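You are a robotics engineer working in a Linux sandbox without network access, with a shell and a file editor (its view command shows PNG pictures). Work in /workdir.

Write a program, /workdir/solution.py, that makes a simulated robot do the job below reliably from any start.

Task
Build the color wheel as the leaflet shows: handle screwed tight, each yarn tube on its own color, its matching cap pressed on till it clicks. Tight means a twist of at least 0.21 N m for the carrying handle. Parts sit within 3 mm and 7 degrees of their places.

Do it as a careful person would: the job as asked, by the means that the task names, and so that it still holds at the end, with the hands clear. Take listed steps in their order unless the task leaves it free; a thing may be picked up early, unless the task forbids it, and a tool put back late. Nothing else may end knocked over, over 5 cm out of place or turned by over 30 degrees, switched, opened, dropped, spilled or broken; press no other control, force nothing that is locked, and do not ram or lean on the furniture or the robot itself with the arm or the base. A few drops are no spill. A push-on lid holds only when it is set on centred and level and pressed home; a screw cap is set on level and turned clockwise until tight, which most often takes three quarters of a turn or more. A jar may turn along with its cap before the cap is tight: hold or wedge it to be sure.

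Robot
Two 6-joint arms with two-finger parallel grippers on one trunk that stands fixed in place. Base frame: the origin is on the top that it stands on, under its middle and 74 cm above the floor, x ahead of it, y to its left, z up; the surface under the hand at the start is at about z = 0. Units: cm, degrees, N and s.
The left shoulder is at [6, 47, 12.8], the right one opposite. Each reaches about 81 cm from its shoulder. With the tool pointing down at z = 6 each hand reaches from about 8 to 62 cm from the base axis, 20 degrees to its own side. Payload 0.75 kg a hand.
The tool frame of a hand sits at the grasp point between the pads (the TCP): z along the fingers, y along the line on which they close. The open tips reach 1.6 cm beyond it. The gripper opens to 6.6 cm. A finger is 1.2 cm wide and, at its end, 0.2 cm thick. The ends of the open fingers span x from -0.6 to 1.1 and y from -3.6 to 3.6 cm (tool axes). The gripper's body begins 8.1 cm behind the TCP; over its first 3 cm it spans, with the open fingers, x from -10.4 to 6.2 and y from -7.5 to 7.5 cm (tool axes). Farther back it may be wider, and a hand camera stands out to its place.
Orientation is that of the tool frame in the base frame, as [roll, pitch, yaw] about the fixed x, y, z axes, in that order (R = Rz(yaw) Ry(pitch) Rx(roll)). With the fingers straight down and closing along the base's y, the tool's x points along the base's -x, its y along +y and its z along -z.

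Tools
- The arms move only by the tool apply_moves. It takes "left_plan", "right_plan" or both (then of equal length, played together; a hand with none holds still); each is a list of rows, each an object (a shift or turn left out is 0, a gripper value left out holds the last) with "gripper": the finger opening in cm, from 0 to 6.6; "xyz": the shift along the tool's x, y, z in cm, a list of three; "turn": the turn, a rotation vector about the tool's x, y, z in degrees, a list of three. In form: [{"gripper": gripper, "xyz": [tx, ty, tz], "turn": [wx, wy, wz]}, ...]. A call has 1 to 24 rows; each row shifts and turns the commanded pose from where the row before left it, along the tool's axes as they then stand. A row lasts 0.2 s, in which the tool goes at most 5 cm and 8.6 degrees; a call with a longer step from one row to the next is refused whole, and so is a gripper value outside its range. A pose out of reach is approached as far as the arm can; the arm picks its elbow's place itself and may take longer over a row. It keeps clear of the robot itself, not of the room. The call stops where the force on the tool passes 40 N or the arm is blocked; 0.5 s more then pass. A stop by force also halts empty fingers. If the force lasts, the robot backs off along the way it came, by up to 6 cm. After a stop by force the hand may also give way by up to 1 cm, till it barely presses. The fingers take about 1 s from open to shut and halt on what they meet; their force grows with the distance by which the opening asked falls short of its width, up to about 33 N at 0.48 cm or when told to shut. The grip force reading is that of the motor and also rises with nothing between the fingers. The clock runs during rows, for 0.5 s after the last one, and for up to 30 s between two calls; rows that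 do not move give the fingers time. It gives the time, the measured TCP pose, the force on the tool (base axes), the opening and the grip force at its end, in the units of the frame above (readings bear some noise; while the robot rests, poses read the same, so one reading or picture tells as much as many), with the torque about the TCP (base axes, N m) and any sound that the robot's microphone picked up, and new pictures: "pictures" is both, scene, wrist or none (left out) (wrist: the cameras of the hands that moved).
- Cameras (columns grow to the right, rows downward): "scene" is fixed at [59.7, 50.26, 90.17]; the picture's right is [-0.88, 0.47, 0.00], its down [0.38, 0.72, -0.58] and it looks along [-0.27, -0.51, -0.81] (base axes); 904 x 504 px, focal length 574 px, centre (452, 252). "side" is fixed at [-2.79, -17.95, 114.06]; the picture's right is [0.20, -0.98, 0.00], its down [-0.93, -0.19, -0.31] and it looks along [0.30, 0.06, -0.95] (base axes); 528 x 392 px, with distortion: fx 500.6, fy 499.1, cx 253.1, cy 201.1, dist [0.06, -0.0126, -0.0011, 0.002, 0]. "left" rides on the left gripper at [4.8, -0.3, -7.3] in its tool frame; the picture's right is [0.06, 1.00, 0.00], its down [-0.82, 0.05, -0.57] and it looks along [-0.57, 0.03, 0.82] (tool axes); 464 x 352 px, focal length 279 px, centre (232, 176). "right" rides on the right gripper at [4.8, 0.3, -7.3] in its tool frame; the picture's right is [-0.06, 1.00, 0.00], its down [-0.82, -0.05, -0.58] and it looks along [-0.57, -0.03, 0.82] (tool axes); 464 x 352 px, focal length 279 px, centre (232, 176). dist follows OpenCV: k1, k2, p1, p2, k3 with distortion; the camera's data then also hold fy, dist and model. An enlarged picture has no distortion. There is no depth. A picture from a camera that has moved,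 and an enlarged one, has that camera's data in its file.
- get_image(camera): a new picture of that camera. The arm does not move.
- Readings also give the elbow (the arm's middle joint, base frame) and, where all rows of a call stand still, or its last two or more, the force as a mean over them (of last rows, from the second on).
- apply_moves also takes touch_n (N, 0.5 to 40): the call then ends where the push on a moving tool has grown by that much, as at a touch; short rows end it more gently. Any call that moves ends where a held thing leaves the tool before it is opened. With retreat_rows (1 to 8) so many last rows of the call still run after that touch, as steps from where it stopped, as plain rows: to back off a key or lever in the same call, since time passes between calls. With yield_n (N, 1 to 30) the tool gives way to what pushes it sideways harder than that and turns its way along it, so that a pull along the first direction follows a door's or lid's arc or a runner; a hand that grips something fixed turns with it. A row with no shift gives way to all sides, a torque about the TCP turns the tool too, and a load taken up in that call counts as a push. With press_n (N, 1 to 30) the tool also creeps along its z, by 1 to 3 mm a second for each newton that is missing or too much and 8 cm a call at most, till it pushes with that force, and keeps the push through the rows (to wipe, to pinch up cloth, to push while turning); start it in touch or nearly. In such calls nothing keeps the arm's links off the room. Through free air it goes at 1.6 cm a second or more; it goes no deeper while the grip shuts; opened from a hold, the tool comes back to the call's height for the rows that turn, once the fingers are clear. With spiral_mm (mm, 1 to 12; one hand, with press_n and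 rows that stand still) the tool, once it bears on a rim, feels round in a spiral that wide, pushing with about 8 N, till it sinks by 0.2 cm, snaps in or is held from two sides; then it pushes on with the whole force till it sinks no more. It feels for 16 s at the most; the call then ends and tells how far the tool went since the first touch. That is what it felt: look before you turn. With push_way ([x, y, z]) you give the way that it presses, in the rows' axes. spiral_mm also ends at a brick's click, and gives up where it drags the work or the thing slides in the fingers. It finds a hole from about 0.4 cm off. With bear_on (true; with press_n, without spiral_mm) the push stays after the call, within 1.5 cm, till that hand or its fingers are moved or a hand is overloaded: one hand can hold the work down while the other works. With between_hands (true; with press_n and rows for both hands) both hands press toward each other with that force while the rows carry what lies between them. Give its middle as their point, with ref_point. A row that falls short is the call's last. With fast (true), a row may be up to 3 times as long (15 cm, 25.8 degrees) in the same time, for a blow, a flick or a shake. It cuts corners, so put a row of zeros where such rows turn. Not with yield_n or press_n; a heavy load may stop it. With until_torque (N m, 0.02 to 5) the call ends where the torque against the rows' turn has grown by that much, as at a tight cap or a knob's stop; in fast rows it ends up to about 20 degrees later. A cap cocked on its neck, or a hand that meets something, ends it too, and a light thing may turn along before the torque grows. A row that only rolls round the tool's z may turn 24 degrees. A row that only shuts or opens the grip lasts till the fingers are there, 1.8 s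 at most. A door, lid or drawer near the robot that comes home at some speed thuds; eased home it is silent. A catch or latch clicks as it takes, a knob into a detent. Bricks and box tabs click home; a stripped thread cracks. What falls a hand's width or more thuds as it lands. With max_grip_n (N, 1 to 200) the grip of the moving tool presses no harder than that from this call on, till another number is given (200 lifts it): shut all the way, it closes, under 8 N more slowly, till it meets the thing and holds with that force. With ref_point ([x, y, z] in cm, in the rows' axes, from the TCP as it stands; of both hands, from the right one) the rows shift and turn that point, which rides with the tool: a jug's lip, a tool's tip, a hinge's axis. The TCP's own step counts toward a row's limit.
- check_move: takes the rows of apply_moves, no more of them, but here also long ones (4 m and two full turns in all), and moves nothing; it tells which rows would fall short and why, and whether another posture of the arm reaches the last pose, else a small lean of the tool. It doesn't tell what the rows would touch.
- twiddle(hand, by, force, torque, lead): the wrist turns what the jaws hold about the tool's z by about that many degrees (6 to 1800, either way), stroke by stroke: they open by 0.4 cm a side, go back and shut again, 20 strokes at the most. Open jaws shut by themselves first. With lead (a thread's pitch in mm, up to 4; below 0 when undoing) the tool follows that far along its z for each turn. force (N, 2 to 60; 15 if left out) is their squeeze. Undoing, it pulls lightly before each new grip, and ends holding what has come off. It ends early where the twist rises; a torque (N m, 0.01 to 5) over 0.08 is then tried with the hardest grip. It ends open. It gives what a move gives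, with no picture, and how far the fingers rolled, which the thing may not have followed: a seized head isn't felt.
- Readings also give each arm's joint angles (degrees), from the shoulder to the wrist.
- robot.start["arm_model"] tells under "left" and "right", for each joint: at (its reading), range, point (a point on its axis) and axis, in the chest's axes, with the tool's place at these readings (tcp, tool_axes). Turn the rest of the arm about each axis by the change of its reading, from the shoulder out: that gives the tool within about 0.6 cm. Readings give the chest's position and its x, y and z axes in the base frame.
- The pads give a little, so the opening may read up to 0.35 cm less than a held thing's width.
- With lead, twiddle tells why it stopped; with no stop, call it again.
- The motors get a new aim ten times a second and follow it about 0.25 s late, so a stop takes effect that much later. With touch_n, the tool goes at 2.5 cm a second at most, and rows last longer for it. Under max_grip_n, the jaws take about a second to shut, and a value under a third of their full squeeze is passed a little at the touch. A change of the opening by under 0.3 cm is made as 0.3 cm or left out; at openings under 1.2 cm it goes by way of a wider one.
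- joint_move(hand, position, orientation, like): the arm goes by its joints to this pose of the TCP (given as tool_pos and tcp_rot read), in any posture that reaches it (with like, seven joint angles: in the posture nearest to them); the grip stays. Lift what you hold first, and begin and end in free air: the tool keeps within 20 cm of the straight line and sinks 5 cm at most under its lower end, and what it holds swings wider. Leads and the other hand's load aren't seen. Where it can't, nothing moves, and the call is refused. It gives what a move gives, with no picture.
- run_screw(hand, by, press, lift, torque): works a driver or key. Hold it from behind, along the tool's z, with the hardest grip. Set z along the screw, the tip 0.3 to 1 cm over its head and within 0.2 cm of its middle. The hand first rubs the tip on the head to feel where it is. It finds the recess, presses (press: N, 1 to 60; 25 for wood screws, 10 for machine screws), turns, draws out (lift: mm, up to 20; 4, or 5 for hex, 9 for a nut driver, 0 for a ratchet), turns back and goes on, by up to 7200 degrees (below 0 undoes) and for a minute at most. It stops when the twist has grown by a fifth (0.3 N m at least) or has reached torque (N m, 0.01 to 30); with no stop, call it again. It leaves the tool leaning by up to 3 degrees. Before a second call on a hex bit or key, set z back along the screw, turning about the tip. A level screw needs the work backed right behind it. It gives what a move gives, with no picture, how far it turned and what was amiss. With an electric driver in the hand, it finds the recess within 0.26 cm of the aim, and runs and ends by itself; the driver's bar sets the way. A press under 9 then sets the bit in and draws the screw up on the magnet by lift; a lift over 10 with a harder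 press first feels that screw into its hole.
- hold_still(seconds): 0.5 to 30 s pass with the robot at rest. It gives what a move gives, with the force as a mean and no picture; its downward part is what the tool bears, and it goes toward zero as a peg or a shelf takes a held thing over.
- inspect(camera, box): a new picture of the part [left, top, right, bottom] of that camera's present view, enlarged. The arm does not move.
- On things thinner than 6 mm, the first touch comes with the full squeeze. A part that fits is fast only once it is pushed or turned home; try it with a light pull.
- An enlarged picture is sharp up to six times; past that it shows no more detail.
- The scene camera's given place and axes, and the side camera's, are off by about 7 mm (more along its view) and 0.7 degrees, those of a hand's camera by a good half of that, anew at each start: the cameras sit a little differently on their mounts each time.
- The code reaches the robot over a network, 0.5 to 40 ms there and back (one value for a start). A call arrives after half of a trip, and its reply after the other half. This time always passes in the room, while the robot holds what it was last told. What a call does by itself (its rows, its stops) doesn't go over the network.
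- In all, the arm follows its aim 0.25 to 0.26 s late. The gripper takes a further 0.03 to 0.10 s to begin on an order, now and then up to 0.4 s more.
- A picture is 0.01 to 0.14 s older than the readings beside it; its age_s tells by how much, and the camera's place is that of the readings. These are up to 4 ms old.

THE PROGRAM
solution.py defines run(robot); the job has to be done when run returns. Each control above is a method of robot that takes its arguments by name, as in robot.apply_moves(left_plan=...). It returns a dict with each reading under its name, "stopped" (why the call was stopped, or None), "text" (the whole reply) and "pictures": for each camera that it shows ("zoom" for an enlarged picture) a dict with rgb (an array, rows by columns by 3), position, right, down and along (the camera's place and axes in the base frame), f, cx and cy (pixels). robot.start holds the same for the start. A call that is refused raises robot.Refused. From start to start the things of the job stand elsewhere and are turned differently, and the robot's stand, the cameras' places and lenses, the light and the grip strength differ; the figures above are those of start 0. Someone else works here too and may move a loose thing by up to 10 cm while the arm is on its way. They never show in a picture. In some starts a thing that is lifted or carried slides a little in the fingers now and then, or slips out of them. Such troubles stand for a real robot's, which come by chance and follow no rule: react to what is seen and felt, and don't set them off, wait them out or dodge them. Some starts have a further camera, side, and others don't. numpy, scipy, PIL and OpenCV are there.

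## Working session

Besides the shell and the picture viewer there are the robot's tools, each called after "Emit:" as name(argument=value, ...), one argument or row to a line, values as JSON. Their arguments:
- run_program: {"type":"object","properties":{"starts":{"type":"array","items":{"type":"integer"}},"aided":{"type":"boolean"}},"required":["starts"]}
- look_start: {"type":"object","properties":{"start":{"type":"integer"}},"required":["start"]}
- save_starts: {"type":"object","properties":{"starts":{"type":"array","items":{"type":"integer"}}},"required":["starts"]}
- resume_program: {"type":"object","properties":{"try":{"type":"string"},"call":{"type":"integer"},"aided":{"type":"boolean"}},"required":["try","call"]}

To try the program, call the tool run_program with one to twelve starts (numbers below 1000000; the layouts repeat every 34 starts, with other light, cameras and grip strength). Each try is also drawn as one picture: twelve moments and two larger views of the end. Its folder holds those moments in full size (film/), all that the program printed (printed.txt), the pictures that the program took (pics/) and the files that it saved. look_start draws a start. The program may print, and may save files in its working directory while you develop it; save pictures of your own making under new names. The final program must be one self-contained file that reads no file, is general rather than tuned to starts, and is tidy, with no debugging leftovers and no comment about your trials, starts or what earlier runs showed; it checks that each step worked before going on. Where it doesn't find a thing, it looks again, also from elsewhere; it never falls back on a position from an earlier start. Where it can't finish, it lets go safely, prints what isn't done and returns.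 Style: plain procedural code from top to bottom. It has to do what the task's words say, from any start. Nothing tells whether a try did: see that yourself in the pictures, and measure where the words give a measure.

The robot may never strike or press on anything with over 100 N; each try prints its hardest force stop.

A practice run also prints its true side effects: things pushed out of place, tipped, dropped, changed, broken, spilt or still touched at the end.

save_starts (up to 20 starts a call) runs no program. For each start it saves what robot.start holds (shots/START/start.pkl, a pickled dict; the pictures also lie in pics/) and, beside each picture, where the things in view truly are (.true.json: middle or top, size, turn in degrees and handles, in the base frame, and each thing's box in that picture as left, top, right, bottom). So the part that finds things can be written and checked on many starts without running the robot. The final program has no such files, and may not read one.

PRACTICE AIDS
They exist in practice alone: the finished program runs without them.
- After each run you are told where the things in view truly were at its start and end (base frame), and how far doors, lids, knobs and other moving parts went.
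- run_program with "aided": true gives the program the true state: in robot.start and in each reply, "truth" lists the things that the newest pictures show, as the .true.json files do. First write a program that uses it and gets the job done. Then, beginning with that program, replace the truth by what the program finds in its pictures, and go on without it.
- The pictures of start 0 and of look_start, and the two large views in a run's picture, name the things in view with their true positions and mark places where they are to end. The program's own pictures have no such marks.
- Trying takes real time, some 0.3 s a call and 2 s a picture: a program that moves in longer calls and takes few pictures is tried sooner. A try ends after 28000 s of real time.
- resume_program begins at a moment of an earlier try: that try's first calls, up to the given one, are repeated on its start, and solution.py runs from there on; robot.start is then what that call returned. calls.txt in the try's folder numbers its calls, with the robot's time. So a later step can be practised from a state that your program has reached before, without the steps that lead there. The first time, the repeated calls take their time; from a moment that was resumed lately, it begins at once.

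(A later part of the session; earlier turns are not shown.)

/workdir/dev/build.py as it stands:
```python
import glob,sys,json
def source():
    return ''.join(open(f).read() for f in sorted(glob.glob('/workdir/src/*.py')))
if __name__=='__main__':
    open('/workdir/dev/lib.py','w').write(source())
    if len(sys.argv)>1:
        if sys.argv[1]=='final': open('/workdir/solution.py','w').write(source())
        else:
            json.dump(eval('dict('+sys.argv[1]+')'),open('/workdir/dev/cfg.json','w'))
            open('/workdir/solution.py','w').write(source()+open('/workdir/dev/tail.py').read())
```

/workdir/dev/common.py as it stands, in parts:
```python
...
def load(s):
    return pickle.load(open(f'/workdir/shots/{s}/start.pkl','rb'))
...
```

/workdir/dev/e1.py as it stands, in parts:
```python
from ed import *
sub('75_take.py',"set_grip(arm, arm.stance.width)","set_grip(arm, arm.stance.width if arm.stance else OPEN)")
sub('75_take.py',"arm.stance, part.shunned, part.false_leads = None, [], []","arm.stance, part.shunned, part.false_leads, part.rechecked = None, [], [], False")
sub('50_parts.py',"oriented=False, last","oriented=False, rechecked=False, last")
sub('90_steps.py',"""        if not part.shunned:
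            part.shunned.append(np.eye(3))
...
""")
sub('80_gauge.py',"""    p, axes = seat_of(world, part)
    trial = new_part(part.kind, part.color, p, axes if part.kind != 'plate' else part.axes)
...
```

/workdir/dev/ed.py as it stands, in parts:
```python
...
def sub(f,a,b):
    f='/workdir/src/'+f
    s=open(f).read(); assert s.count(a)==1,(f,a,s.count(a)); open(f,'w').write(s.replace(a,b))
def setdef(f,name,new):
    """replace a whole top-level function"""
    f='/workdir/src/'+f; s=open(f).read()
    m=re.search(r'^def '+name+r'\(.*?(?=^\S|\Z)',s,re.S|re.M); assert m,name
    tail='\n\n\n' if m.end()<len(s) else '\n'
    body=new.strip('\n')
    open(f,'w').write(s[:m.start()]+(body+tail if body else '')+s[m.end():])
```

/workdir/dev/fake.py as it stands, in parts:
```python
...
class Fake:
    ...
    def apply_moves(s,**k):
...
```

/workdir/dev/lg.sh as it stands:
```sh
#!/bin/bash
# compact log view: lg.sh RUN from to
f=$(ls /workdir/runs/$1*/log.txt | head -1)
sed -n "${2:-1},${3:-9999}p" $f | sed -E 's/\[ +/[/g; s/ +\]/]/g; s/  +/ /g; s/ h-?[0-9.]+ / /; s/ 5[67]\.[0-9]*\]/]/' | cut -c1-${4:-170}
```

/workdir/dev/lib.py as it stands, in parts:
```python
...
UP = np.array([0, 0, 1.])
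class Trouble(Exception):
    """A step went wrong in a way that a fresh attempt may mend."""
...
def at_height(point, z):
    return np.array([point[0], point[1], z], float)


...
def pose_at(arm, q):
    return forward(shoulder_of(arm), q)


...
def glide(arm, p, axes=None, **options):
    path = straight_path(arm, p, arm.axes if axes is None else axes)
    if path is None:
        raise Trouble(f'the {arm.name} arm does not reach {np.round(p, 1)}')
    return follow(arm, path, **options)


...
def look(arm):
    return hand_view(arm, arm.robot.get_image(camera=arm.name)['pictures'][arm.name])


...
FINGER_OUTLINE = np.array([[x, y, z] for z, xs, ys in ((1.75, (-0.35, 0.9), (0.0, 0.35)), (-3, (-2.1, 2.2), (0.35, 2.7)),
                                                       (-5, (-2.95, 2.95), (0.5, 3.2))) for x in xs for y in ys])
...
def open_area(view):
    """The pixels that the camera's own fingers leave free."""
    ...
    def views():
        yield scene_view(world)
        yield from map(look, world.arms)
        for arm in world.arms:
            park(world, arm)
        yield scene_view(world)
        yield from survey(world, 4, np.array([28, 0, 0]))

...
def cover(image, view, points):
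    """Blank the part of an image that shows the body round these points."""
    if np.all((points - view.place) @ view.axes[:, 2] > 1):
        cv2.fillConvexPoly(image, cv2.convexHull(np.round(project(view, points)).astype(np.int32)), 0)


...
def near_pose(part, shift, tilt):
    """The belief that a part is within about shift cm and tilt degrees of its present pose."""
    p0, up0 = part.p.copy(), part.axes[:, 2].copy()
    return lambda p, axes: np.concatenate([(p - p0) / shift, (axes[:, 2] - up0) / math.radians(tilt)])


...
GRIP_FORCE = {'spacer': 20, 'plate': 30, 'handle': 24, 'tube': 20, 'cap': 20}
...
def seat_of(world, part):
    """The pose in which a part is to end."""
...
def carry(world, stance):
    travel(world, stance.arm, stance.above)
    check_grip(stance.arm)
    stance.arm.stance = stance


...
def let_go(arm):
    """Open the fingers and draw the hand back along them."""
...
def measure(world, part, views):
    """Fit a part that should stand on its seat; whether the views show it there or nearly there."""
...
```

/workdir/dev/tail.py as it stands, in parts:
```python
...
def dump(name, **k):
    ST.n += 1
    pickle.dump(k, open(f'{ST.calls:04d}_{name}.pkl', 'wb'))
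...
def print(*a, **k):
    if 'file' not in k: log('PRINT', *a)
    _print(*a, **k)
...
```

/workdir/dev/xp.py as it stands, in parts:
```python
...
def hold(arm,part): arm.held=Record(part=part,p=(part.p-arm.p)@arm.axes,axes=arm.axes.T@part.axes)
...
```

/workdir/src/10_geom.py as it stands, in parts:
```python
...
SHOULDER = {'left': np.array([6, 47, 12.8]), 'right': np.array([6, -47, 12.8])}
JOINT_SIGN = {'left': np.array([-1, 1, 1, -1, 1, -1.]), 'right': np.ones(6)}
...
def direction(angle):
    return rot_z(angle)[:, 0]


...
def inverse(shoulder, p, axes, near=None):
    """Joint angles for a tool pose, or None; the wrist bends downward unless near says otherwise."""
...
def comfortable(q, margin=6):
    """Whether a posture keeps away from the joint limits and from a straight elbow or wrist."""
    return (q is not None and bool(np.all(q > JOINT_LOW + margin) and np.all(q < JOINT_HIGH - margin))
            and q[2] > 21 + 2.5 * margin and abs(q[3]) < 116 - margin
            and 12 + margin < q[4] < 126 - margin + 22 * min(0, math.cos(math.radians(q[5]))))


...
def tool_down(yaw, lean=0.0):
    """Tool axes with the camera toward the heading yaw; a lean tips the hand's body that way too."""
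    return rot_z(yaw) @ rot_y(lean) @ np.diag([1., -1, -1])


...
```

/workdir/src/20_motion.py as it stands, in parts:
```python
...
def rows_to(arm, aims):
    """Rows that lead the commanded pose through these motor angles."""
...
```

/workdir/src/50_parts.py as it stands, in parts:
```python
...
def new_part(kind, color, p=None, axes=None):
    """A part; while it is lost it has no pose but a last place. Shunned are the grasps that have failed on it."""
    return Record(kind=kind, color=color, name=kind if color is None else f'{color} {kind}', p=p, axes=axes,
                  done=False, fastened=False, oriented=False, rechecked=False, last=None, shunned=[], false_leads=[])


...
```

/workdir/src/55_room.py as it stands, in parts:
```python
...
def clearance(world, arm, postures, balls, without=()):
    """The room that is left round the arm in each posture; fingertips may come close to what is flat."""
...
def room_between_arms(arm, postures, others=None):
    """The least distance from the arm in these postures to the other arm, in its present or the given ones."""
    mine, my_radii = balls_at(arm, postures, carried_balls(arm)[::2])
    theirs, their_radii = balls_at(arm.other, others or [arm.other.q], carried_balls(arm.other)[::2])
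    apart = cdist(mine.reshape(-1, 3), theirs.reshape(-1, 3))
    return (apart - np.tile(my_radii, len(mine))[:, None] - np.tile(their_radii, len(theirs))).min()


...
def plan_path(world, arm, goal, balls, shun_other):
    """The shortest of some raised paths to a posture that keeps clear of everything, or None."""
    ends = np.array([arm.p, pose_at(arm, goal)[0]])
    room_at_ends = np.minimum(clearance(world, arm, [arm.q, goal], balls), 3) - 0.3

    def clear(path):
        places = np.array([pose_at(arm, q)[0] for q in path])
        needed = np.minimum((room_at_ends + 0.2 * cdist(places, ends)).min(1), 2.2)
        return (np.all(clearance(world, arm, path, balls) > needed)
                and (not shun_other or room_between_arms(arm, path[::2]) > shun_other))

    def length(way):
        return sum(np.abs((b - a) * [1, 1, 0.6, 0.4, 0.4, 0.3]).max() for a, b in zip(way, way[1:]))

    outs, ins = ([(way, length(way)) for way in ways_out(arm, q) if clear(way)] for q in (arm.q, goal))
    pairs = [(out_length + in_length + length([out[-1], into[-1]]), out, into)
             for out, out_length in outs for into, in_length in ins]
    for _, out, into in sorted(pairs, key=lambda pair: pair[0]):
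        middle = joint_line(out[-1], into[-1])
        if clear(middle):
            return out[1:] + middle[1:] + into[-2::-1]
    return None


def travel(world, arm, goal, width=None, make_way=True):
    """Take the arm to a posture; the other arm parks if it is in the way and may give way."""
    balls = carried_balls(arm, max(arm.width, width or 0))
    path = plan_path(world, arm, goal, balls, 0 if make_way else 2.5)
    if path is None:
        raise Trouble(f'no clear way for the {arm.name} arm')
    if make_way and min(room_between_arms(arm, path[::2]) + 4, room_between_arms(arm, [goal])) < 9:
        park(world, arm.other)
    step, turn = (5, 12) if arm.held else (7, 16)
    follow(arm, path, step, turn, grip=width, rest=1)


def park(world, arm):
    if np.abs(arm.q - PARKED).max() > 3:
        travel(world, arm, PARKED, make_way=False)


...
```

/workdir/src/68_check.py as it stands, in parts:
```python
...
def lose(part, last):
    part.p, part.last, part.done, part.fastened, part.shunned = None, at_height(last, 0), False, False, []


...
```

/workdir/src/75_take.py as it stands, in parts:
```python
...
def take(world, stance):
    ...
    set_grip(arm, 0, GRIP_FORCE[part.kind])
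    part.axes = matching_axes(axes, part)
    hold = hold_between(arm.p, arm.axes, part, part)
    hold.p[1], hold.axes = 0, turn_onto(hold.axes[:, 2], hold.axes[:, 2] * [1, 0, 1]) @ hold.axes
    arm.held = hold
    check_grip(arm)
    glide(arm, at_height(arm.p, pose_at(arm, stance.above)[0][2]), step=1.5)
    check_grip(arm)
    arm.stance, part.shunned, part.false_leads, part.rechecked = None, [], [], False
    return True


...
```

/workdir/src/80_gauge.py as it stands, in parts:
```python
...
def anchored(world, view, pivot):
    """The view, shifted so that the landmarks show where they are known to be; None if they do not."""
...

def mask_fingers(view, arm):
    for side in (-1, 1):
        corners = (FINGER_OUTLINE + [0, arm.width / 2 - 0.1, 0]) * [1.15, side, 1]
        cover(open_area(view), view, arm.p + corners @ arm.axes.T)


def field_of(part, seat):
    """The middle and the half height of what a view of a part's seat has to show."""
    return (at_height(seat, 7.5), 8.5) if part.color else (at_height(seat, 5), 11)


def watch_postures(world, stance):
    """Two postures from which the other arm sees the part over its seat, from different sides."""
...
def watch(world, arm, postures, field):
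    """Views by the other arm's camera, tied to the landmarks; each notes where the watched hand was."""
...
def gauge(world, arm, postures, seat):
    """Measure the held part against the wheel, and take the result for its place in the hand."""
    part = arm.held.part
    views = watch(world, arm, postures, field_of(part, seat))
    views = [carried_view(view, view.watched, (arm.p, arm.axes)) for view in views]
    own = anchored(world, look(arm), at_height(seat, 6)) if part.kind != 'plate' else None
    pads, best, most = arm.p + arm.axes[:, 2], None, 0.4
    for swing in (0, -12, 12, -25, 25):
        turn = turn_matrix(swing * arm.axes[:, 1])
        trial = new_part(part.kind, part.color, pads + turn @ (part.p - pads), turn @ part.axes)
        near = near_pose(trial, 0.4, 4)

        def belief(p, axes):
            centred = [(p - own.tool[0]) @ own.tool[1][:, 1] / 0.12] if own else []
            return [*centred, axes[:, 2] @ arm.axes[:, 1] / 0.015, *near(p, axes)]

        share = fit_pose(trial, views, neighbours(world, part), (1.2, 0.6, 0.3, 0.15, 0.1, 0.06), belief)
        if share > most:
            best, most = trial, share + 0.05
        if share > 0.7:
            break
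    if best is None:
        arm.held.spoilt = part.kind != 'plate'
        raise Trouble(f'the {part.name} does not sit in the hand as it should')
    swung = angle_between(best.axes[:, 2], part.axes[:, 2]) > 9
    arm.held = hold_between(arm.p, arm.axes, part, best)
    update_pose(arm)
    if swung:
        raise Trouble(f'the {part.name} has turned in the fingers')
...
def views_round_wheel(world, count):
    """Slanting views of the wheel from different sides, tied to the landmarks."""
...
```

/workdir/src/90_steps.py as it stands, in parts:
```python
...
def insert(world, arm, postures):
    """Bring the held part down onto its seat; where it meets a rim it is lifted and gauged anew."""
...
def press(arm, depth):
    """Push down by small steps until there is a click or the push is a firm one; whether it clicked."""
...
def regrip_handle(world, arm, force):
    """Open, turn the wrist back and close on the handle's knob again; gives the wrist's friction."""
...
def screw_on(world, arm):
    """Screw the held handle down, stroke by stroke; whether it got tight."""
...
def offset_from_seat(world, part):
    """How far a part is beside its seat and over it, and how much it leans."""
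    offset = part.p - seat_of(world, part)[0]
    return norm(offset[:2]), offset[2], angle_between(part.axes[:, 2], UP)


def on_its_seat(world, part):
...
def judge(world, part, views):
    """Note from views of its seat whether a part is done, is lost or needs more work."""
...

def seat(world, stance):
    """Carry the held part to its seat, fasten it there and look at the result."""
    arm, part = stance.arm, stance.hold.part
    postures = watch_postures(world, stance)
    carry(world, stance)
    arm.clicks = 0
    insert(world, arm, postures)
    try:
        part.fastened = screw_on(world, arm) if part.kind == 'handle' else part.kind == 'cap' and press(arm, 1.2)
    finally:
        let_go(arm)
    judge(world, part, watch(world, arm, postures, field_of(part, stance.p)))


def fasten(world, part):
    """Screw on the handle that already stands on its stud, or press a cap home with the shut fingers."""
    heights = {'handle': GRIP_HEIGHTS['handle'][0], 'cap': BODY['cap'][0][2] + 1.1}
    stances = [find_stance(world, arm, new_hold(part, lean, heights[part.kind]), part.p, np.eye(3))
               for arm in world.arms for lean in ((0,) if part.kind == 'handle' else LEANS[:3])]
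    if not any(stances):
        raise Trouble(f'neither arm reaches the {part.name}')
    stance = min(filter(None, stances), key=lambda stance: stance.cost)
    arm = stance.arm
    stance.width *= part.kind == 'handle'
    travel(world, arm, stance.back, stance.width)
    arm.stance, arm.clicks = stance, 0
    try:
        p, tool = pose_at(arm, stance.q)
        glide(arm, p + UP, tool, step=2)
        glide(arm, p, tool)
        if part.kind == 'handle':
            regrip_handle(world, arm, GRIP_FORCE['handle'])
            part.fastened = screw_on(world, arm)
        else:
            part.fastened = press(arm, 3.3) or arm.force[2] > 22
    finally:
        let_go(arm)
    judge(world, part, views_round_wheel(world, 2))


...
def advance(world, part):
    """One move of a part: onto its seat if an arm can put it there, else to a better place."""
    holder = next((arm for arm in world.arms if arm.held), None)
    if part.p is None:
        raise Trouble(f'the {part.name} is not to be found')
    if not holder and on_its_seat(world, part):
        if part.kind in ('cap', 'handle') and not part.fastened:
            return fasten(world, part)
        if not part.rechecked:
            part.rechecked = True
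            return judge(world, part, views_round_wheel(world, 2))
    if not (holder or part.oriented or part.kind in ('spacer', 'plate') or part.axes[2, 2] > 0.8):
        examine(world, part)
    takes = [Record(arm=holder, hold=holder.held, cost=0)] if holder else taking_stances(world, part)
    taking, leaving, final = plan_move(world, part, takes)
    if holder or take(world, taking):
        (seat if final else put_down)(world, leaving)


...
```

```bash
cd /workdir/dev; cat ed.py; cat > e30.py <<'E'
from ed import *
sub('55_room.py','''    room_at_ends = np.minimum(clearance(world, arm, [arm.q, goal], balls), 3) - 0.3
''','''    room_at_ends = np.minimum(clearance(world, arm, [arm.q, goal], balls), 3) - 0.3
    apart = min(2.5, room_between_arms(arm, [arm.q]) - 0.3)
''')
sub('55_room.py','room_between_arms(arm, path[::2]) > shun_other))','room_between_arms(arm, path[::2]) > apart))')
sub('55_room.py','balls, 0 if make_way else 2.5)','balls, not make_way)')
setdef('80_gauge.py','mask_fingers','''def mask_fingers(view, arm, sides=(-1, 1)):
    for side in sides:
        corners = (FINGER_OUTLINE + [0, arm.width / 2 - 0.1, 0]) * [1.15, side, 1]
        cover(open_area(view), view, arm.p + corners @ arm.axes.T)
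''')
sub('80_gauge.py','''    own = anchored(world, look(arm), at_height(seat, 6)) if part.kind != 'plate' else None
    pads, best, most = arm.p + arm.axes[:, 2], None, 0.4
    for swing in (0, -12, 12, -25, 25):
''','''    for view in views if part.color else ():    # a colored part shows well against the far finger
        view.free = None
        mask_fingers(view, arm, [np.sign((view.place - arm.p) @ arm.axes[:, 1])])
    own = anchored(world, look(arm), at_height(seat, 6)) if part.kind != 'plate' else None
    if own and part.kind == 'cap':
        views.append(own)
    pads, best, most = arm.p + arm.axes[:, 2], None, 0.37
    for swing in (0, -12, 12, -24, 24, -36, 36):
''')
sub('80_gauge.py','near = near_pose(trial, 0.4, 4)',"near = near_pose(trial, 0.4, 2 if part.kind == 'cap' else 4)")
sub('80_gauge.py','''        if share > 0.7:
            break''','''        if share > 0.62:
            break''')
setdef('90_steps.py','seat','''def seat(world, stance):
    """Carry the held part to its seat, fasten it there and look at the result."""
    arm, part = stance.arm, stance.hold.part
    postures = watch_postures(world, stance)
    carry(world, stance)
    arm.clicks = 0
    insert(world, arm, postures)
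    if part.kind == 'handle':
        return fasten_handle(world, arm)
    if part.kind == 'cap':
        press(arm, 1.8)
    let_go(arm)
    part.fastened = arm.clicks > 0
    judge(world, part, watch(world, arm, postures, field_of(part, stance.p)))
''')
sub('90_steps.py','''def seat(world, stance):''','''def fasten_handle(world, arm):
    """Screw on the handle that is held on its stud, and look at the result."""
    try:
        park(world, arm.other)
        world.handle.fastened = screw_on(world, arm)
    finally:
        let_go(arm)
    judge(world, world.handle, views_round_wheel(world, 2))


def seat(world, stance):''')
sub('90_steps.py','''    try:
        p, tool = pose_at(arm, stance.q)
        glide(arm, p + UP, tool, step=2)
        glide(arm, p, tool)
        if part.kind == 'handle':
            regrip_handle(world, arm, GRIP_FORCE['handle'])
            part.fastened = screw_on(world, arm)
        else:
            part.fastened = press(arm, 3.3) or arm.force[2] > 22
    finally:
        let_go(arm)
''','''    p, tool = pose_at(arm, stance.q)
    glide(arm, p + UP, tool, step=2)
    glide(arm, p, tool)
    if part.kind == 'handle':
        park(world, arm.other)
        regrip_handle(world, arm, GRIP_FORCE['handle'])
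        return fasten_handle(world, arm)
    part.fastened = press(arm, 3.3) or arm.force[2] > 22
    let_go(arm)
''')
E
python e30.py; grep -n "def press" -A9 ../src/90_steps.py; bash lg.sh 028_start0 | tail -30
```

```text
import re
def sub(f,a,b):
    f='/workdir/src/'+f
    s=open(f).read(); assert s.count(a)==1,(f,a,s.count(a)); open(f,'w').write(s.replace(a,b))
def setdef(f,name,new):
    """replace a whole top-level function"""
    f='/workdir/src/'+f; s=open(f).read()
    m=re.search(r'^def '+name+r'\(.*?(?=^\S|\Z)',s,re.S|re.M); assert m,name
    tail='\n\n\n' if m.end()<len(s) else '\n'
    body=new.strip('\n')
    open(f,'w').write(s[:m.start()]+(body+tail if body else '')+s[m.end():])
56:def press(arm, depth):
57-    """Push down by small steps until there is a click or the push is a firm one; whether it clicked."""
58-    p, axes = arm.p, arm.axes
59-    for deeper in np.arange(0.3, depth + 0.01, 0.3):
60-        if arm.clicks or arm.force[2] > 28:
61-            break
62-        glide(arm, p - deeper * UP, axes, free=False)
63-    return arm.clicks > 0
64-
65-
[247 337s] PRINT handle: no clear way for the left arm
[247 337s] PLAN 0.0s handle 
 take right c0.0 lean-0 p[25.62 -11.35 10.45] w5.6 q[61. 12. 92. -0. 76. -9.] 
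 seat right c0.0 lean-0 p[25.72 -11.26 10.5] w5.6 q[61. 12. 92. 0. 76. 46.]
[247 337s] PRINT handle: no clear way for the left arm
[247 337s] PLAN 0.0s handle 
 take right c0.0 lean-0 p[25.62 -11.35 10.45] w5.6 q[61. 12. 92. -0. 76. -9.] 
 seat right c0.0 lean-0 p[25.72 -11.26 10.5] w5.6 q[61. 12. 92. 0. 76. 46.]
[247 337s] PRINT handle: no clear way for the left arm
[247 337s] PLAN 0.0s handle 
 take right c0.0 lean-0 p[25.62 -11.35 10.45] w5.6 q[61. 12. 92. -0. 76. -9.] 
 seat right c0.0 lean-0 p[25.72 -11.26 10.5] w5.6 q[61. 12. 92. 0. 76. 46.]
[247 337s] PRINT handle: no clear way for the left arm
[247 337s] PLAN 0.0s handle 
 take right c0.0 lean-0 p[25.62 -11.35 10.45] w5.6 q[61. 12. 92. -0. 76. -9.] 
 seat right c0.0 lean-0 p[25.72 -11.26 10.5] w5.6 q[61. 12. 92. 0. 76. 46.]
[247 337s] PRINT handle: no clear way for the left arm
[247 337s] PLAN 0.0s handle 
 take right c0.0 lean-0 p[25.62 -11.35 10.45] w5.6 q[61. 12. 92. -0. 76. -9.] 
 seat right c0.0 lean-0 p[25.72 -11.26 10.5] w5.6 q[61. 12. 92. 0. 76. 46.]
[247 337s] PRINT handle: no clear way for the left arm
[247 337s] PLAN 0.0s handle 
 take right c0.0 lean-0 p[25.62 -11.35 10.45] w5.6 q[61. 12. 92. -0. 76. -9.] 
 seat right c0.0 lean-0 p[25.72 -11.26 10.5] w5.6 q[61. 12. 92. 0. 76. 46.]
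[247 337s] PRINT handle: no clear way for the left arm
[247 337s] PRINT Stopped: gave up on the handle.
[247 337s] PRINT The left arm is not parked: no clear way for the left arm.
[247 337s] PRINT The right arm is not parked: no clear way for the right arm.
[247 337s] PRINT Not done: handle, red tube, orange tube, yellow tube, purple tube, blue tube, green tube, red cap, orange cap, yellow cap, purple cap, blue cap, green ca
[247 337s] END cpu 22.004880025
```

```bash
cd /workdir/dev; cat > e31.py <<'E'
from ed import *
setdef('90_steps.py','judge','''def judge(world, part, views, pressed=False):
    """Note from views of its seat whether a part is done, is lost or needs more work."""
    if not measure(world, part, views):
        lose(part, seat_of(world, part)[0])
        raise Trouble(f'the {part.name} is not to be seen on its seat')
    beside, over, lean = offset_from_seat(world, part)
    if part.kind == 'cap':
        part.done = on_its_seat(world, part) and (part.fastened or pressed and over < 0.3)
    elif part.kind == 'handle':
        part.done = on_its_seat(world, part) and part.fastened and (over < 0.3 or part.mendings > 0)
    else:
        part.done = beside < 0.35 and over < 0.25 and lean < 6
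    if not part.done:
        raise Trouble(f'the {part.name} is not home yet')
''')
sub('90_steps.py','''    part.fastened = press(arm, 3.3) or arm.force[2] > 22
    let_go(arm)
    judge(world, part, views_round_wheel(world, 2))
''','''    press(arm, 3.3)
    pressed = arm.force[2] > 22
    let_go(arm)
    part.fastened |= arm.clicks > 0
    judge(world, part, views_round_wheel(world, 2), pressed)
''')
sub('90_steps.py','''until there is a click or the push is a firm one; whether it clicked."""''','''until there is a click or the push is a firm one."""''')
sub('90_steps.py','''        glide(arm, p - deeper * UP, axes, free=False)
    return arm.clicks > 0
''','''        glide(arm, p - deeper * UP, axes, free=False)
''')
sub('90_steps.py','''    if not holder and on_its_seat(world, part):
        if part.kind in ('cap', 'handle') and not part.fastened:
            return fasten(world, part)
        if not part.rechecked:
            part.rechecked = True
            return judge(world, part, views_round_wheel(world, 2))
''','''    if not holder and on_its_seat(world, part) and (part.fastened or part.mendings < 2):
        part.mendings += 1
        if part.kind in ('cap', 'handle'):
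            return fasten(world, part)
        return judge(world, part, views_round_wheel(world, 2))
''')
sub('50_parts.py','rechecked=False','mendings=0')
sub('75_take.py','part.false_leads, part.rechecked = None, [], [], False','part.false_leads, part.mendings = None, [], [], 0')
sub('68_check.py','''    part.p, part.last, part.done, part.fastened, part.shunned = None, at_height(last, 0), False, False, []''','''    part.p, part.last, part.done, part.fastened, part.shunned = None, at_height(last, 0), False, False, []''')
E
python e31.py; python build.py "dump=1"
```

```text
(no output)
```

Emit:
run_program(
  starts=[1,16,3,0],
  aided=true,
)

```text
start 1: the program ran to its end; ended at 986 s after 813 calls; force stops 0; side effects: none; picture: runs/029_start1/film.png
truly, at the start (base frame, cm): color wheel base middle [34.6, 1.4, 4.3], turned -83.0 degrees; long spacer middle [45.3, -29.0, 2.9], turned -16.0 degrees; tube guide plate middle [23.0, -28.4, 2.1], turned 120.0 degrees; red yarn tube middle [26.4, 16.4, 5.6], turned -164.0 degrees; orange yarn tube middle [50.4, 20.6, 3.9], turned -18.0 degrees; yellow yarn tube middle [42.8, 42.5, 5.6], turned -98.0 degrees; green yarn tube middle [31.0, 28.7, 5.6], turned -99.0 degrees; blue yarn tube middle [27.4, 35.0, 5.6], turned -24.0 degrees; purple yarn tube middle [20.8, 35.2, 5.6], turned -110.0 degrees; carrying handle middle [39.6, -28.2, 2.3], turned 79.0 degrees; red tube cap middle [23.3, 22.5, 1.6], turned -90.0 degrees; orange tube cap middle [21.7, 27.5, 1.6], turned -52.0 degrees; yellow tube cap middle [42.0, 16.3, 1.6], turned 5.0 degrees; green tube cap middle [21.6, 44.8, 1.3], turned 62.0 degrees; blue tube cap middle [36.9, 18.4, 1.6], turned -78.0 degrees; purple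 tube cap middle [32.8, 37.6, 1.6], turned 142.0 degrees
truly, at the end (base frame, cm): color wheel base middle [34.6, 1.4, 4.3], turned -83.0 degrees; long spacer middle [34.6, 1.4, 3.1], turned -16.0 degrees; tube guide plate middle [34.6, 1.4, 6.2], turned 156.0 degrees; red yarn tube middle [40.7, 2.1, 5.8], turned -117.0 degrees; orange yarn tube middle [38.3, -3.6, 5.8], turned -162.0 degrees; yellow yarn tube middle [32.1, -4.3, 5.8], turned 168.0 degrees; green yarn tube middle [28.5, 0.7, 5.8], turned -108.0 degrees; blue yarn tube middle [30.9, 6.4, 5.8], turned -21.0 degrees; purple yarn tube middle [37.0, 7.0, 5.8], turned -155.0 degrees; carrying handle middle [34.6, 1.4, 10.5], turned 57.0 degrees; red tube cap middle [40.7, 2.1, 10.0], turned -22.0 degrees; orange tube cap middle [38.3, -3.6, 10.0], turned -169.0 degrees; yellow tube cap middle [32.1, -4.3, 10.0], turned -19.0 degrees; green tube cap middle [21.6, 44.8, 1.3], turned 62.0 degrees; blue tube cap middle [30.9, 6.4, 10.0], turned 164.0 degrees; purple tube cap middle [37.0, 7.0, 10.0], turned 61.0 degrees
green cap: the fingers met something on their way to the green cap
green cap: the fingers met something on their way to the green cap
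green cap: the fingers met something on their way to the green cap
green cap: the fingers met something on their way to the green cap
green cap: the fingers met something on their way to the green cap
green cap: the fingers met something on their way to the green cap
green cap: the fingers met something on their way to the green cap
green cap: the fingers met something on their way to the green cap
green cap: the fingers met something on their way to the green cap
green cap: the fingers met something on their way to the green cap
Stopped: gave up on the green cap.
Not done: green cap.

start 16: the program ran to its end; ended at 1112 s after 894 calls; force stops 0; side effects: none; picture: runs/029_start16/film.png
truly, at the start (base frame, cm): color wheel base middle [26.9, -10.1, 4.3], turned -19.0 degrees; long spacer middle [30.1, -32.9, 2.9], turned -124.0 degrees; tube guide plate middle [34.7, -49.2, 2.6], turned -33.0 degrees; red yarn tube middle [50.6, 12.5, 4.3], turned -71.0 degrees; orange yarn tube middle [21.0, 17.6, 5.6], turned -68.0 degrees; yellow yarn tube middle [31.1, 28.1, 5.6], turned -77.0 degrees; green yarn tube middle [21.1, 10.8, 5.6], turned -136.0 degrees; blue yarn tube middle [33.2, 17.6, 5.6], turned -131.0 degrees; purple yarn tube middle [37.0, 8.4, 5.6], turned -170.0 degrees; carrying handle middle [36.8, -29.7, 2.3], turned -103.0 degrees; red tube cap middle [42.8, 34.5, 1.4], turned -171.0 degrees; orange tube cap middle [30.8, 6.5, 1.6], turned 1.0 degrees; yellow tube cap middle [26.2, 17.7, 1.6], turned 159.0 degrees; green tube cap middle [20.5, 34.0, 1.3], turned 79.0 degrees; blue tube cap middle [20.2, 23.5, 1.6], turned -109.0 degrees; purple tube cap middle [43.3, 7.1, 1.6], turned -86.0 degrees
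truly, at the end (base frame, cm): color wheel base middle [26.8, -10.1, 4.3], turned -19.0 degrees; long spacer middle [26.8, -10.1, 3.1], turned -139.0 degrees; tube guide plate middle [26.8, -10.1, 6.2], turned 41.0 degrees; red yarn tube middle [28.8, -4.2, 5.8], turned 166.0 degrees; orange yarn tube middle [33.0, -9.0, 5.8], turned -179.0 degrees; yellow yarn tube middle [30.9, -14.9, 5.8], turned 119.0 degrees; green yarn tube middle [24.8, -16.0, 5.8], turned 178.0 degrees; blue yarn tube middle [20.8, -11.2, 5.8], turned -133.0 degrees; purple yarn tube middle [22.7, -5.5, 5.8], turned -154.0 degrees; carrying handle middle [26.8, -10.1, 10.5], turned -129.0 degrees; red tube cap middle [28.8, -4.2, 10.0], turned 29.0 degrees; orange tube cap middle [33.0, -9.0, 10.0], turned 84.0 degrees; yellow tube cap middle [30.9, -14.9, 10.0], turned -93.0 degrees; green tube cap middle [24.8, -16.0, 10.0], turned 48.0 degrees; blue tube cap middle [20.8, -11.2, 10.0], turned 13.0 degrees; purple tube cap middle [22.7, -5.5, 10.0], turned -13.0 degrees
blue cap: the blue cap is not home yet
The color wheel is built.

start 3: the program ran to its end; ended at 1123 s after 919 calls; force stops 0; side effects: none; picture: runs/029_start3/film.png
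truly, at the start (base frame, cm): color wheel base middle [20.5, -16.2, 4.3], turned -108.0 degrees; long spacer middle [30.0, -29.9, 1.5], turned -176.0 degrees; tube guide plate middle [28.6, -49.7, 2.5], turned 92.0 degrees; red yarn tube middle [20.2, 2.1, 5.6], turned 105.0 degrees; orange yarn tube middle [52.6, 24.9, 1.2], turned 88.0 degrees; yellow yarn tube middle [52.4, 9.5, 1.2], turned -89.0 degrees; green yarn tube middle [24.6, 27.9, 5.6], turned 158.0 degrees; blue yarn tube middle [28.8, 2.8, 5.6], turned -7.0 degrees; purple yarn tube middle [30.5, 12.6, 5.6], turned -107.0 degrees; carrying handle middle [44.5, -36.8, 2.3], turned 44.0 degrees; red tube cap middle [20.1, 9.2, 1.6], turned 174.0 degrees; orange tube cap middle [39.5, 28.9, 1.6], turned 83.0 degrees; yellow tube cap middle [20.8, 17.6, 1.6], turned 68.0 degrees; green tube cap middle [40.5, 1.8, 1.6], turned -43.0 degrees; blue tube cap middle [32.0, 18.8, 1.6], turned -169.0 degrees; purple tube cap middle [32.6, 27.8, 1.6], turned 165.0 degrees
truly, at the end (base frame, cm): color wheel base middle [20.5, -16.2, 4.3], turned -108.0 degrees; long spacer middle [20.5, -16.2, 3.1], turned 28.0 degrees; tube guide plate middle [20.5, -16.2, 6.2], turned 72.0 degrees; red yarn tube middle [26.4, -18.1, 5.8], turned 45.0 degrees; orange yarn tube middle [21.8, -22.3, 5.8], turned 67.0 degrees; yellow yarn tube middle [15.9, -20.3, 5.8], turned 137.0 degrees; green yarn tube middle [14.6, -14.3, 5.8], turned 44.0 degrees; blue yarn tube middle [19.2, -10.1, 5.8], turned -97.0 degrees; purple yarn tube middle [25.1, -12.0, 5.8], turned 173.0 degrees; carrying handle middle [20.5, -16.2, 10.5], turned -119.0 degrees; red tube cap middle [26.4, -18.1, 10.0], turned 106.0 degrees; orange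 tube cap middle [21.8, -22.3, 10.0], turned 80.0 degrees; yellow tube cap middle [15.9, -20.3, 10.0], turned -57.0 degrees; green tube cap middle [14.6, -14.3, 10.0], turned -123.0 degrees; blue tube cap middle [19.2, -10.1, 10.0], turned -17.0 degrees; purple tube cap middle [25.1, -12.0, 10.0], turned -100.0 degrees
The color wheel is built.

start 0: the program ran to its end; ended at 1123 s after 898 calls; force stops 0; side effects: none; picture: runs/029_start0/film.png
truly, at the start (base frame, cm): color wheel base middle [25.8, -11.4, 4.3], turned -7.0 degrees; long spacer middle [33.2, -29.0, 2.9], turned 154.0 degrees; tube guide plate middle [39.0, -49.4, 2.3], turned -179.0 degrees; red yarn tube middle [44.0, 0.8, 1.2], turned 2.0 degrees; orange yarn tube middle [20.7, 6.8, 5.6], turned -61.0 degrees; yellow yarn tube middle [43.5, 32.2, 5.6], turned 93.0 degrees; green yarn tube middle [33.5, 13.7, 5.6], turned 165.0 degrees; blue yarn tube middle [32.4, 24.6, 5.6], turned -107.0 degrees; purple yarn tube middle [23.3, 11.7, 5.6], turned -35.0 degrees; carrying handle middle [45.3, -33.0, 2.3], turned -119.0 degrees; red tube cap middle [37.1, 6.6, 1.6], turned 179.0 degrees; orange tube cap middle [20.7, 25.2, 1.6], turned 175.0 degrees; yellow tube cap middle [29.8, 18.5, 1.6], turned 8.0 degrees; green tube cap middle [38.3, 31.9, 1.6], turned -9.0 degrees; blue tube cap middle [22.6, 34.6, 1.4], turned 148.0 degrees; purple tube cap middle [30.1, 32.3, 1.6], turned -160.0 degrees
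truly, at the end (base frame, cm): color wheel base middle [25.8, -11.4, 4.3], turned -7.0 degrees; long spacer middle [25.8, -11.4, 3.1], turned 138.0 degrees; tube guide plate middle [25.9, -11.4, 6.2], turned 173.0 degrees; red yarn tube middle [26.6, -5.2, 5.8], turned 169.0 degrees; orange yarn tube middle [31.6, -9.0, 5.8], turned 104.0 degrees; yellow yarn tube middle [30.7, -15.1, 5.8], turned -82.0 degrees; green yarn tube middle [25.1, -17.5, 5.8], turned 93.0 degrees; blue yarn tube middle [20.1, -13.7, 5.8], turned 110.0 degrees; purple yarn tube middle [20.9, -7.6, 5.8], turned -19.0 degrees; carrying handle middle [25.8, -11.4, 10.5], turned -78.0 degrees; red tube cap middle [26.6, -5.2, 10.0], turned -111.0 degrees; orange tube cap middle [31.6, -9.0, 10.0], turned -172.0 degrees; yellow tube cap middle [30.7, -15.1, 10.0], turned -73.0 degrees; green tube cap middle [25.1, -17.5, 10.0], turned -98.0 degrees; blue tube cap middle [20.1, -13.7, 10.0], turned 78.0 degrees; purple tube cap middle [20.9, -7.6, 10.0], turned 158.0 degrees
The color wheel is built.
```

```bash
cd /workdir/dev; grep -n "green cap" ../runs/029_start1/log.txt | head -3; bash lg.sh 029_start1/ 1 9999 2>/dev/null | tail -1; f=../runs/029_start1/log.txt; tail -75 $f | sed -E 's/\[ +/[/g; s/ +\]/]/g; s/  +/ /g' | cut -c1-190 | head -44; ls ../runs/029_start1/*refit* | tail -8
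```

```text
16:    green cap [21.67 45.32  1.39] up[-0.13 20.16 53.64] h-13.6 T[21.6, 44.8, 1.3] t22
242:[733 870s] PLAN 0.2s green cap 
245:[735 874s] refit green cap [21.59 45.19  0.98] up[ 0.24 21.83 52.98] h-14.7 T[21.6, 44.8, 1.3] t22 sh0.96 d[-0.07 -0.12 -0.41]
[747 887s] PLAN 0.2s green cap 
 take left c2.3 lean-20 p[21.6 45.05 1.03] w5.5 q[-2. -19. 153. -5. 51. 76.] 
 seat left c1.1 lean-20 p[28.68 1.15 10.] w5.5 q[-70. 24. 81. 18. 65. 118.]
[749 889s] refit green cap [21.6 45.09 1.01] up[-0.91 21.85 52.96] h90.8 T[21.6, 44.8, 1.3] t22 sh0.95 d[-0. 0.04 -0.02]
[751 890s] refit green cap [21.57 45.09 0.97] up[-0.95 21.66 53.04] h90.8 T[21.6, 44.8, 1.3] t22 sh0.95 d[-0.03 -0. -0.04]
[752 891s] PRINT green cap: the fingers met something on their way to the green cap
[753 892s] grip left 5.5 -> 5.52
[754 893s] PLAN 0.2s green cap 
 take left c2.8 lean-10 p[21.57 45.09 0.97] w5.5 q[30. -9. 154. -32. 59. -25.] 
 seat left c0.8 lean-10 p[28.68 1.15 10.] w5.5 q[-67. 28. 73. 8. 73. 126.]
[756 897s] refit green cap [21.65 45.32 0.99] up[-0.01 0.02 57.3] h-0.0 T[21.6, 44.8, 1.3] t22 sh0.96 d[0.08 0.24 0.02]
[756 897s] PLAN 0.2s green cap 
 take left c1.9 lean-20 p[21.65 45.32 0.99] w5.5 q[-29. -15. 153. 21. 54. 46.] 
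 seat left c1.1 lean-20 p[28.68 1.15 10.] w5.5 q[-70. 24. 81. 18. 65. 118.]
[758 901s] refit green cap [21.59 45.14 1.05] up[-0.59 22.01 52.9] h67.4 T[21.6, 44.8, 1.3] t22 sh0.85 d[-0.06 -0.18 0.06]
[758 901s] PLAN 0.2s green cap 
 take left c2.5 lean-10 p[21.59 45.14 1.05] w5.5 q[30. -9. 153. -31. 59. -24.] 
 seat left c0.8 lean-10 p[28.68 1.15 10.] w5.5 q[-67. 28. 73. 8. 73. 126.]
[760 905s] refit green cap [21.65 45.19 1.09] up[-0.19 20.79 53.39] h90.1 T[21.6, 44.8, 1.3] t22 sh0.96 d[0.05 0.05 0.03]
[762 907s] refit green cap [21.67 45.19 0.91] up[-0.51 17.02 54.71] h90.0 T[21.6, 44.8, 1.3] t22 sh0.95 d[0.02 -0.01 -0.17]
[763 907s] PRINT green cap: the fingers met something on their way to the green cap
[764 908s] grip left 5.5 -> 5.45
[765 910s] PLAN 2.2s green cap 
 take left c4.1 lean-20 p[21.67 45.19 0.91] w5.5 q[36. -6. 154. -35. 60. -31.] 
 seat left c1.1 lean-20 p[28.68 1.15 10.] w5.5 q[-70. 24. 81. 18. 65. 118.]
[767 914s] refit green cap [21.65 45.26 1.01] up[-0.87 13.28 55.73] h90.0 T[21.6, 44.8, 1.3] t22 sh0.96 d[-0.02 0.07 0.1]
[769 915s] refit green cap [21.67 45.22 0.91] up[-0.18 13.23 55.75] h89.9 T[21.6, 44.8, 1.3] t22 sh0.95 d[0.01 -0.05 -0.1]
[770 916s] PRINT green cap: the fingers met something on their way to the green cap
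[771 917s] grip left 5.5 -> 5.47
[772 918s] PLAN 2.2s green cap 
 take left c4.4 lean-0 p[21.67 45.22 0.91] w5.5 q[11. -21. 156. -18. 49. 143.] 
 seat left c0.5 lean-0 p[28.68 1.15 10.] w5.5 q[-64. 33. 64. 0. 83. -34.]
[774 925s] refit green cap [21.54 45.1 1.] up[0.54 20.8 53.39] h90.3 T[21.6, 44.8, 1.3] t22 sh0.96 d[-0.13 -0.12 0.09]
[776 926s] refit green cap [21.58 45.05 0.97] up[-0.68 22.59 52.65] h87.5 T[21.6, 44.8, 1.3] t22 sh0.82 d[0.04 -0.05 -0.03]
[777 927s] PRINT green cap: the fingers met something on their way to the green cap
[778 928s] grip left 5.5 -> 5.5
[779 929s] PLAN 2.7s green cap 
 take left c5.9 lean-10 p[21.58 45.05 0.97] w5.5 q[11. -19. 155. -17. 50. 96.] 
 seat left c0.8 lean-10 p[28.68 1.15 10.] w5.5 q[-67. 28. 73. 8. 73. 126.]
[781 934s] refit green cap [21.6 45.02 0.97] up[-0.87 24.33 51.87] h87.2 T[21.6, 44.8, 1.3] t22 sh0.95 d[0.03 -0.03 0.]
[783 936s] refit green cap [21.61 44.89 0.88] up[-2.73 26.93 50.5] h83.0 T[21.6, 44.8, 1.3] t22 sh0.96 d[0.01 -0.12 -0.1]
[784 936s] PRINT green cap: the fingers met something on their way to the green cap
[785 937s] grip left 5.5 -> 5.52
[786 938s] PLAN 2.4s green cap 
../runs/029_start1/0788_refit.pkl
../runs/029_start1/0790_refit.pkl
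../runs/029_start1/0795_refit.pkl
../runs/029_start1/0797_refit.pkl
../runs/029_start1/0802_refit.pkl
../runs/029_start1/0804_refit.pkl
../runs/029_start1/0809_refit.pkl
../runs/029_start1/0811_refit.pkl
```

```bash
cd /workdir/runs/029_start1; sed -n '748,754p' calls.txt | cut -c1-420; cd /workdir/dev; cat > t40.py <<'E'
from vis import *
import glob
for f in sorted(glob.glob('/workdir/runs/029_start1/07[4-9]*_refit.pkl')):
    D=pickle.load(open(f,'rb')); w=pickle.loads(D['world']); a=w.arms[0]
    print(f[-14:-10],a.q.round(1),'p',a.p,'aim-mot',(a.aim-a.motors).round(2),'side',a.side,'band',a.band,a.force)
E
python t40.py | head -12
```

```text
748 888.9 s apply_moves
749 888.9 s get_image
750 890.3 s apply_moves
751 890.3 s get_image
752 891.0 s apply_moves
753 891.7 s apply_moves
754 893.2 s apply_moves
0742 [ 39.  -16.6 146.4 -25.6  74.  141.8] p [21.58 48.93  7.04] aim-mot [ 0.12  0.06 -0.03 -0.4   0.08  0.32] side [ 1.  1.  1. -1.  1.  1.] band [0.24 0.16 0.42 0.16 0.13 0.33] [ 2.6 -1.3  2. ]
0744 [ 36.4 -14.5 149.7 -28.6  67.5 143.5] p [21.94 47.76  5.03] aim-mot [-0.38  0.16  0.21 -0.55 -0.18  0.47] side [-1.  1.  1. -1. -1.  1.] band [0.28 0.16 0.42 0.16 0.17 0.33] [3.6 3.9 5.5]
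0749 [  0.1 -28.2 145.7  -4.8  67.3  76.7] p [22.03 45.47  8.15] aim-mot [-0.43 -0.35 -0.2   0.11 -0.22 -0.43] side [-1. -1.  1.  1. -1. -1.] band [0.33 0.13 0.43 0.14 0.18 0.29] [ 4.7  0.8 -0.1]
0751 [ -1.8 -23.8 149.9  -3.9  58.6  74.8] p [21.91 45.33  4.91] aim-mot [-0.38  0.15  0.09 -0.06 -0.32 -0.28] side [-1.  1.  1.  1. -1. -1.] band [0.33 0.17 0.43 0.14 0.18 0.29] [0.5 1.3 2.2]
0756 [ 37.1 -16.7 145.8 -24.7  74.3 -27.5] p [21.66 48.73  7.16] aim-mot [ 0.43  0.11  0.03 -0.41  0.06 -0.21] side [ 1.  1.  1. -1.  1. -1.] band [0.29 0.16 0.46 0.17 0.16 0.29] [ 0.8 -0.2  2.2]
0758 [-34.6 -23.  145.3  17.4  70.   47.2] p [21.77 42.9   7.71] aim-mot [-0.32 -0.57 -0.94  0.17 -0.09  0.29] side [-1. -1. -1.  1. -1.  1.] band [0.3  0.16 0.45 0.16 0.14 0.29] [-0.6  1.  -3.7]
0760 [ 37.1 -15.  144.4 -25.   73.9 -26.8] p [22.35 49.19  7.13] aim-mot [ 0.44 -0.13 -0.77 -0.31  0.31 -0.18] side [ 1.  1. -1. -1.  1. -1.] band [0.34 0.12 0.45 0.15 0.18 0.26] [2.8 1.  0.3]
0762 [ 33.9 -13.6 148.9 -27.1  67.5 -27. ] p [21.91 47.55  4.85] aim-mot [-0.48  0.11  0.19 -0.44 -0.28 -0.32] side [-1.  1.  1. -1. -1. -1.] band [0.38 0.12 0.49 0.15 0.22 0.26] [4.  3.6 6.5]
0767 [ 43.9 -11.6 146.1 -27.7  74.9 -33.2] p [21.54 49.49  6.32] aim-mot [ 0.38 -0.15  0.1  -0.28 -0.04 -0.4 ] side [ 1.  1.  1. -1. -1. -1.] band [0.41 0.1  0.52 0.11 0.18 0.26] [0.3 0.7 2.6]
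0769 [ 39.  -12.5 149.5 -29.7  68.2 -34.8] p [21.96 48.09  4.84] aim-mot [-0.55 -0.55  0.28 -0.4  -0.27 -0.4 ] side [-1. -1.  1. -1. -1. -1.] band [0.45 0.09 0.52 0.11 0.18 0.26] [5.4 5.7 1.2]
0774 [ 15.  -31.6 149.3 -14.   66.2 141.1] p [21.47 46.56  7.89] aim-mot [-0.27  0.15 -0.1  -0.33 -0.15  0.4 ] side [-1.  1.  1. -1. -1.  1.] band [0.37 0.13 0.5  0.08 0.15 0.3 ] [0.4 1.1 1.9]
0776 [ 19.4 -25.6 151.6 -19.2  61.5 148.8] p [21.73 46.42  5.58] aim-mot [ 0.51  0.17  0.22 -0.44 -0.24  0.44] side [ 1.  1.  1. -1. -1.  1.] band [0.41 0.13 0.5  0.08 0.15 0.3 ] [ 2.4 -1.5  5.5]
```

```bash
cd /workdir; cp solution.py dev/sol_keep.py; cat > solution.py <<'E'
def run(robot):
    print(robot.start['left_joint angles'], robot.start['left_tool_pos'], robot.start['left_tcp_rot'])
    for d in (0.5,1,2,3):
        r=robot.check_move(left_plan=[{'xyz':[0,0,d]}]); print(d,r['text'][:400])
    for k in range(4):
        r=robot.apply_moves(left_plan=[{'xyz':[0,0,0.5]}]); print(r['left_joint angles'], r['left_tool_pos'], r['left_contact_force'], [l for l in r['text'].split('\n') if ':' not in l or not l.startswith(('left','right','chest','time'))])
E
```

```text
(no output)
```

Emit:
resume_program(
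  try="029_start1",
  call=750,
)

```text
start 1: the program ran to its end; ended at 893 s after 8 calls; force stops 0; side effects: none; picture: runs/030_start1/film.png
truly, at the start (base frame, cm): color wheel base middle [34.6, 1.4, 4.3], turned -83.0 degrees; long spacer middle [45.3, -29.0, 2.9], turned -16.0 degrees; tube guide plate middle [23.0, -28.4, 2.1], turned 120.0 degrees; red yarn tube middle [26.4, 16.4, 5.6], turned -164.0 degrees; orange yarn tube middle [50.4, 20.6, 3.9], turned -18.0 degrees; yellow yarn tube middle [42.8, 42.5, 5.6], turned -98.0 degrees; green yarn tube middle [31.0, 28.7, 5.6], turned -99.0 degrees; blue yarn tube middle [27.4, 35.0, 5.6], turned -24.0 degrees; purple yarn tube middle [20.8, 35.2, 5.6], turned -110.0 degrees; carrying handle middle [39.6, -28.2, 2.3], turned 79.0 degrees; red tube cap middle [23.3, 22.5, 1.6], turned -90.0 degrees; orange tube cap middle [21.7, 27.5, 1.6], turned -52.0 degrees; yellow tube cap middle [42.0, 16.3, 1.6], turned 5.0 degrees; green tube cap middle [21.6, 44.8, 1.3], turned 62.0 degrees; blue tube cap middle [36.9, 18.4, 1.6], turned -78.0 degrees; purple tube cap middle [32.8, 37.6, 1.6], turned 142.0 degrees
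truly, at the end (base frame, cm): color wheel base middle [34.6, 1.4, 4.3], turned -83.0 degrees; long spacer middle [34.6, 1.4, 3.1], turned -16.0 degrees; tube guide plate middle [34.6, 1.4, 6.2], turned 156.0 degrees; red yarn tube middle [40.7, 2.1, 5.8], turned -117.0 degrees; orange yarn tube middle [38.3, -3.6, 5.8], turned -162.0 degrees; yellow yarn tube middle [32.1, -4.3, 5.8], turned 168.0 degrees; green yarn tube middle [28.5, 0.7, 5.8], turned -108.0 degrees; blue yarn tube middle [30.9, 6.4, 5.8], turned -21.0 degrees; purple yarn tube middle [37.0, 7.0, 5.8], turned -155.0 degrees; carrying handle middle [34.6, 1.4, 10.5], turned 57.0 degrees; red tube cap middle [40.7, 2.1, 10.0], turned -22.0 degrees; orange tube cap middle [38.3, -3.6, 10.0], turned -169.0 degrees; yellow tube cap middle [32.1, -4.3, 10.0], turned -19.0 degrees; green tube cap middle [21.6, 44.8, 1.3], turned 62.0 degrees; blue tube cap middle [30.9, 6.4, 10.0], turned 164.0 degrees; purple tube cap middle [37.0, 7.0, 10.0], turned 61.0 degrees
[0.8, -24.1, 0.0, 150.3, 8.3, 58.2, -77.4] [21.93, 44.3, 5.15] [-174.0, 5.5, 106.8]
0.5 left hand would fall short: row 1 (row 1: the arm would meet the robot's body; short by 0.4 cm and 0.0 degrees; no clear posture reaches the last pose from here; it does with the tool turned by [-4.0, 14.0, -1.0] degrees about the base axes)
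1 left hand would fall short: row 1 (row 1: the arm would meet the robot's body; short by 1.0 cm and 0.0 degrees; no clear posture reaches the last pose from here; it does with the tool turned by [-4.0, 14.0, -1.0] degrees about the base axes)
2 left hand would fall short: row 1 (row 1: the arm would meet the robot's body; short by 1.9 cm and 0.0 degrees; no clear posture reaches the last pose from here; it does with the tool turned by [-4.0, 14.0, -1.0] degrees about the base axes)
3 left hand would fall short: row 1 (row 1: the arm would meet the robot's body; short by 2.9 cm and 0.0 degrees; no clear posture reaches the last pose from here; it does with the tool turned by [-4.0, 14.0, -1.0] degrees about the base axes)
[0.8, -24.1, 0.0, 150.3, 8.3, 58.1, -77.4] [21.92, 44.3, 5.12] [0.7, 1.6, 2.3] []
[0.8, -24.1, 0.0, 150.4, 8.3, 58.1, -77.4] [21.91, 44.3, 5.11] [0.5, 0.6, 1.9] []
[0.8, -24.1, 0.0, 150.4, 8.3, 58.1, -77.4] [21.9, 44.3, 5.1] [1.0, 1.6, 2.5] []
[0.8, -24.1, 0.0, 150.4, 8.3, 58.1, -77.4] [21.89, 44.32, 5.1] [0.8, 0.6, 2.0] []
```

```bash
cd /workdir; cat src/10_geom.py src/20_motion.py > solution.py; cat >> solution.py <<'E'

import pickle
def run(robot):
    def mot(r): return np.delete(np.array(r['left_joint angles'], float), 2) * JOINT_SIGN['left']
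    r=robot.apply_moves(left_plan=[{'xyz':[0,0,-3]}]*5)
    q0=mot(r); print(q0)
    rng=np.random.default_rng(1); out=[]
    arm=Record(aim=q0)
    while len(out)<330:
        yaw=rng.uniform(-180,180); lean=rng.uniform(-45,45)
        az=rng.uniform(-90,10); z=rng.uniform(1.5,14)
        axes=tool_down(yaw,lean)
        ps=[SHOULDER['left']*[1,1,0]+rr*direction(az)+z*UP for rr in np.arange(30,9,-1.)]
        qs=[inverse(SHOULDER['left'],p,axes) for p in ps]
        qs=list(itertools.takewhile(lambda q: comfortable(q,3),qs))
        if len(qs)<6 or qs[-1][2]<140 or np.abs(np.diff(qs,axis=0)).max()>30: continue
        path=list(np.linspace(q0,qs[0],4)[1:])+qs[1:]
        t=robot.check_move(left_plan=rows_to(arm,path))['text']
        out.append((np.array(path),t))
    pickle.dump(out,open('chk.pkl','wb'))
E
```

```text
(no output)
```

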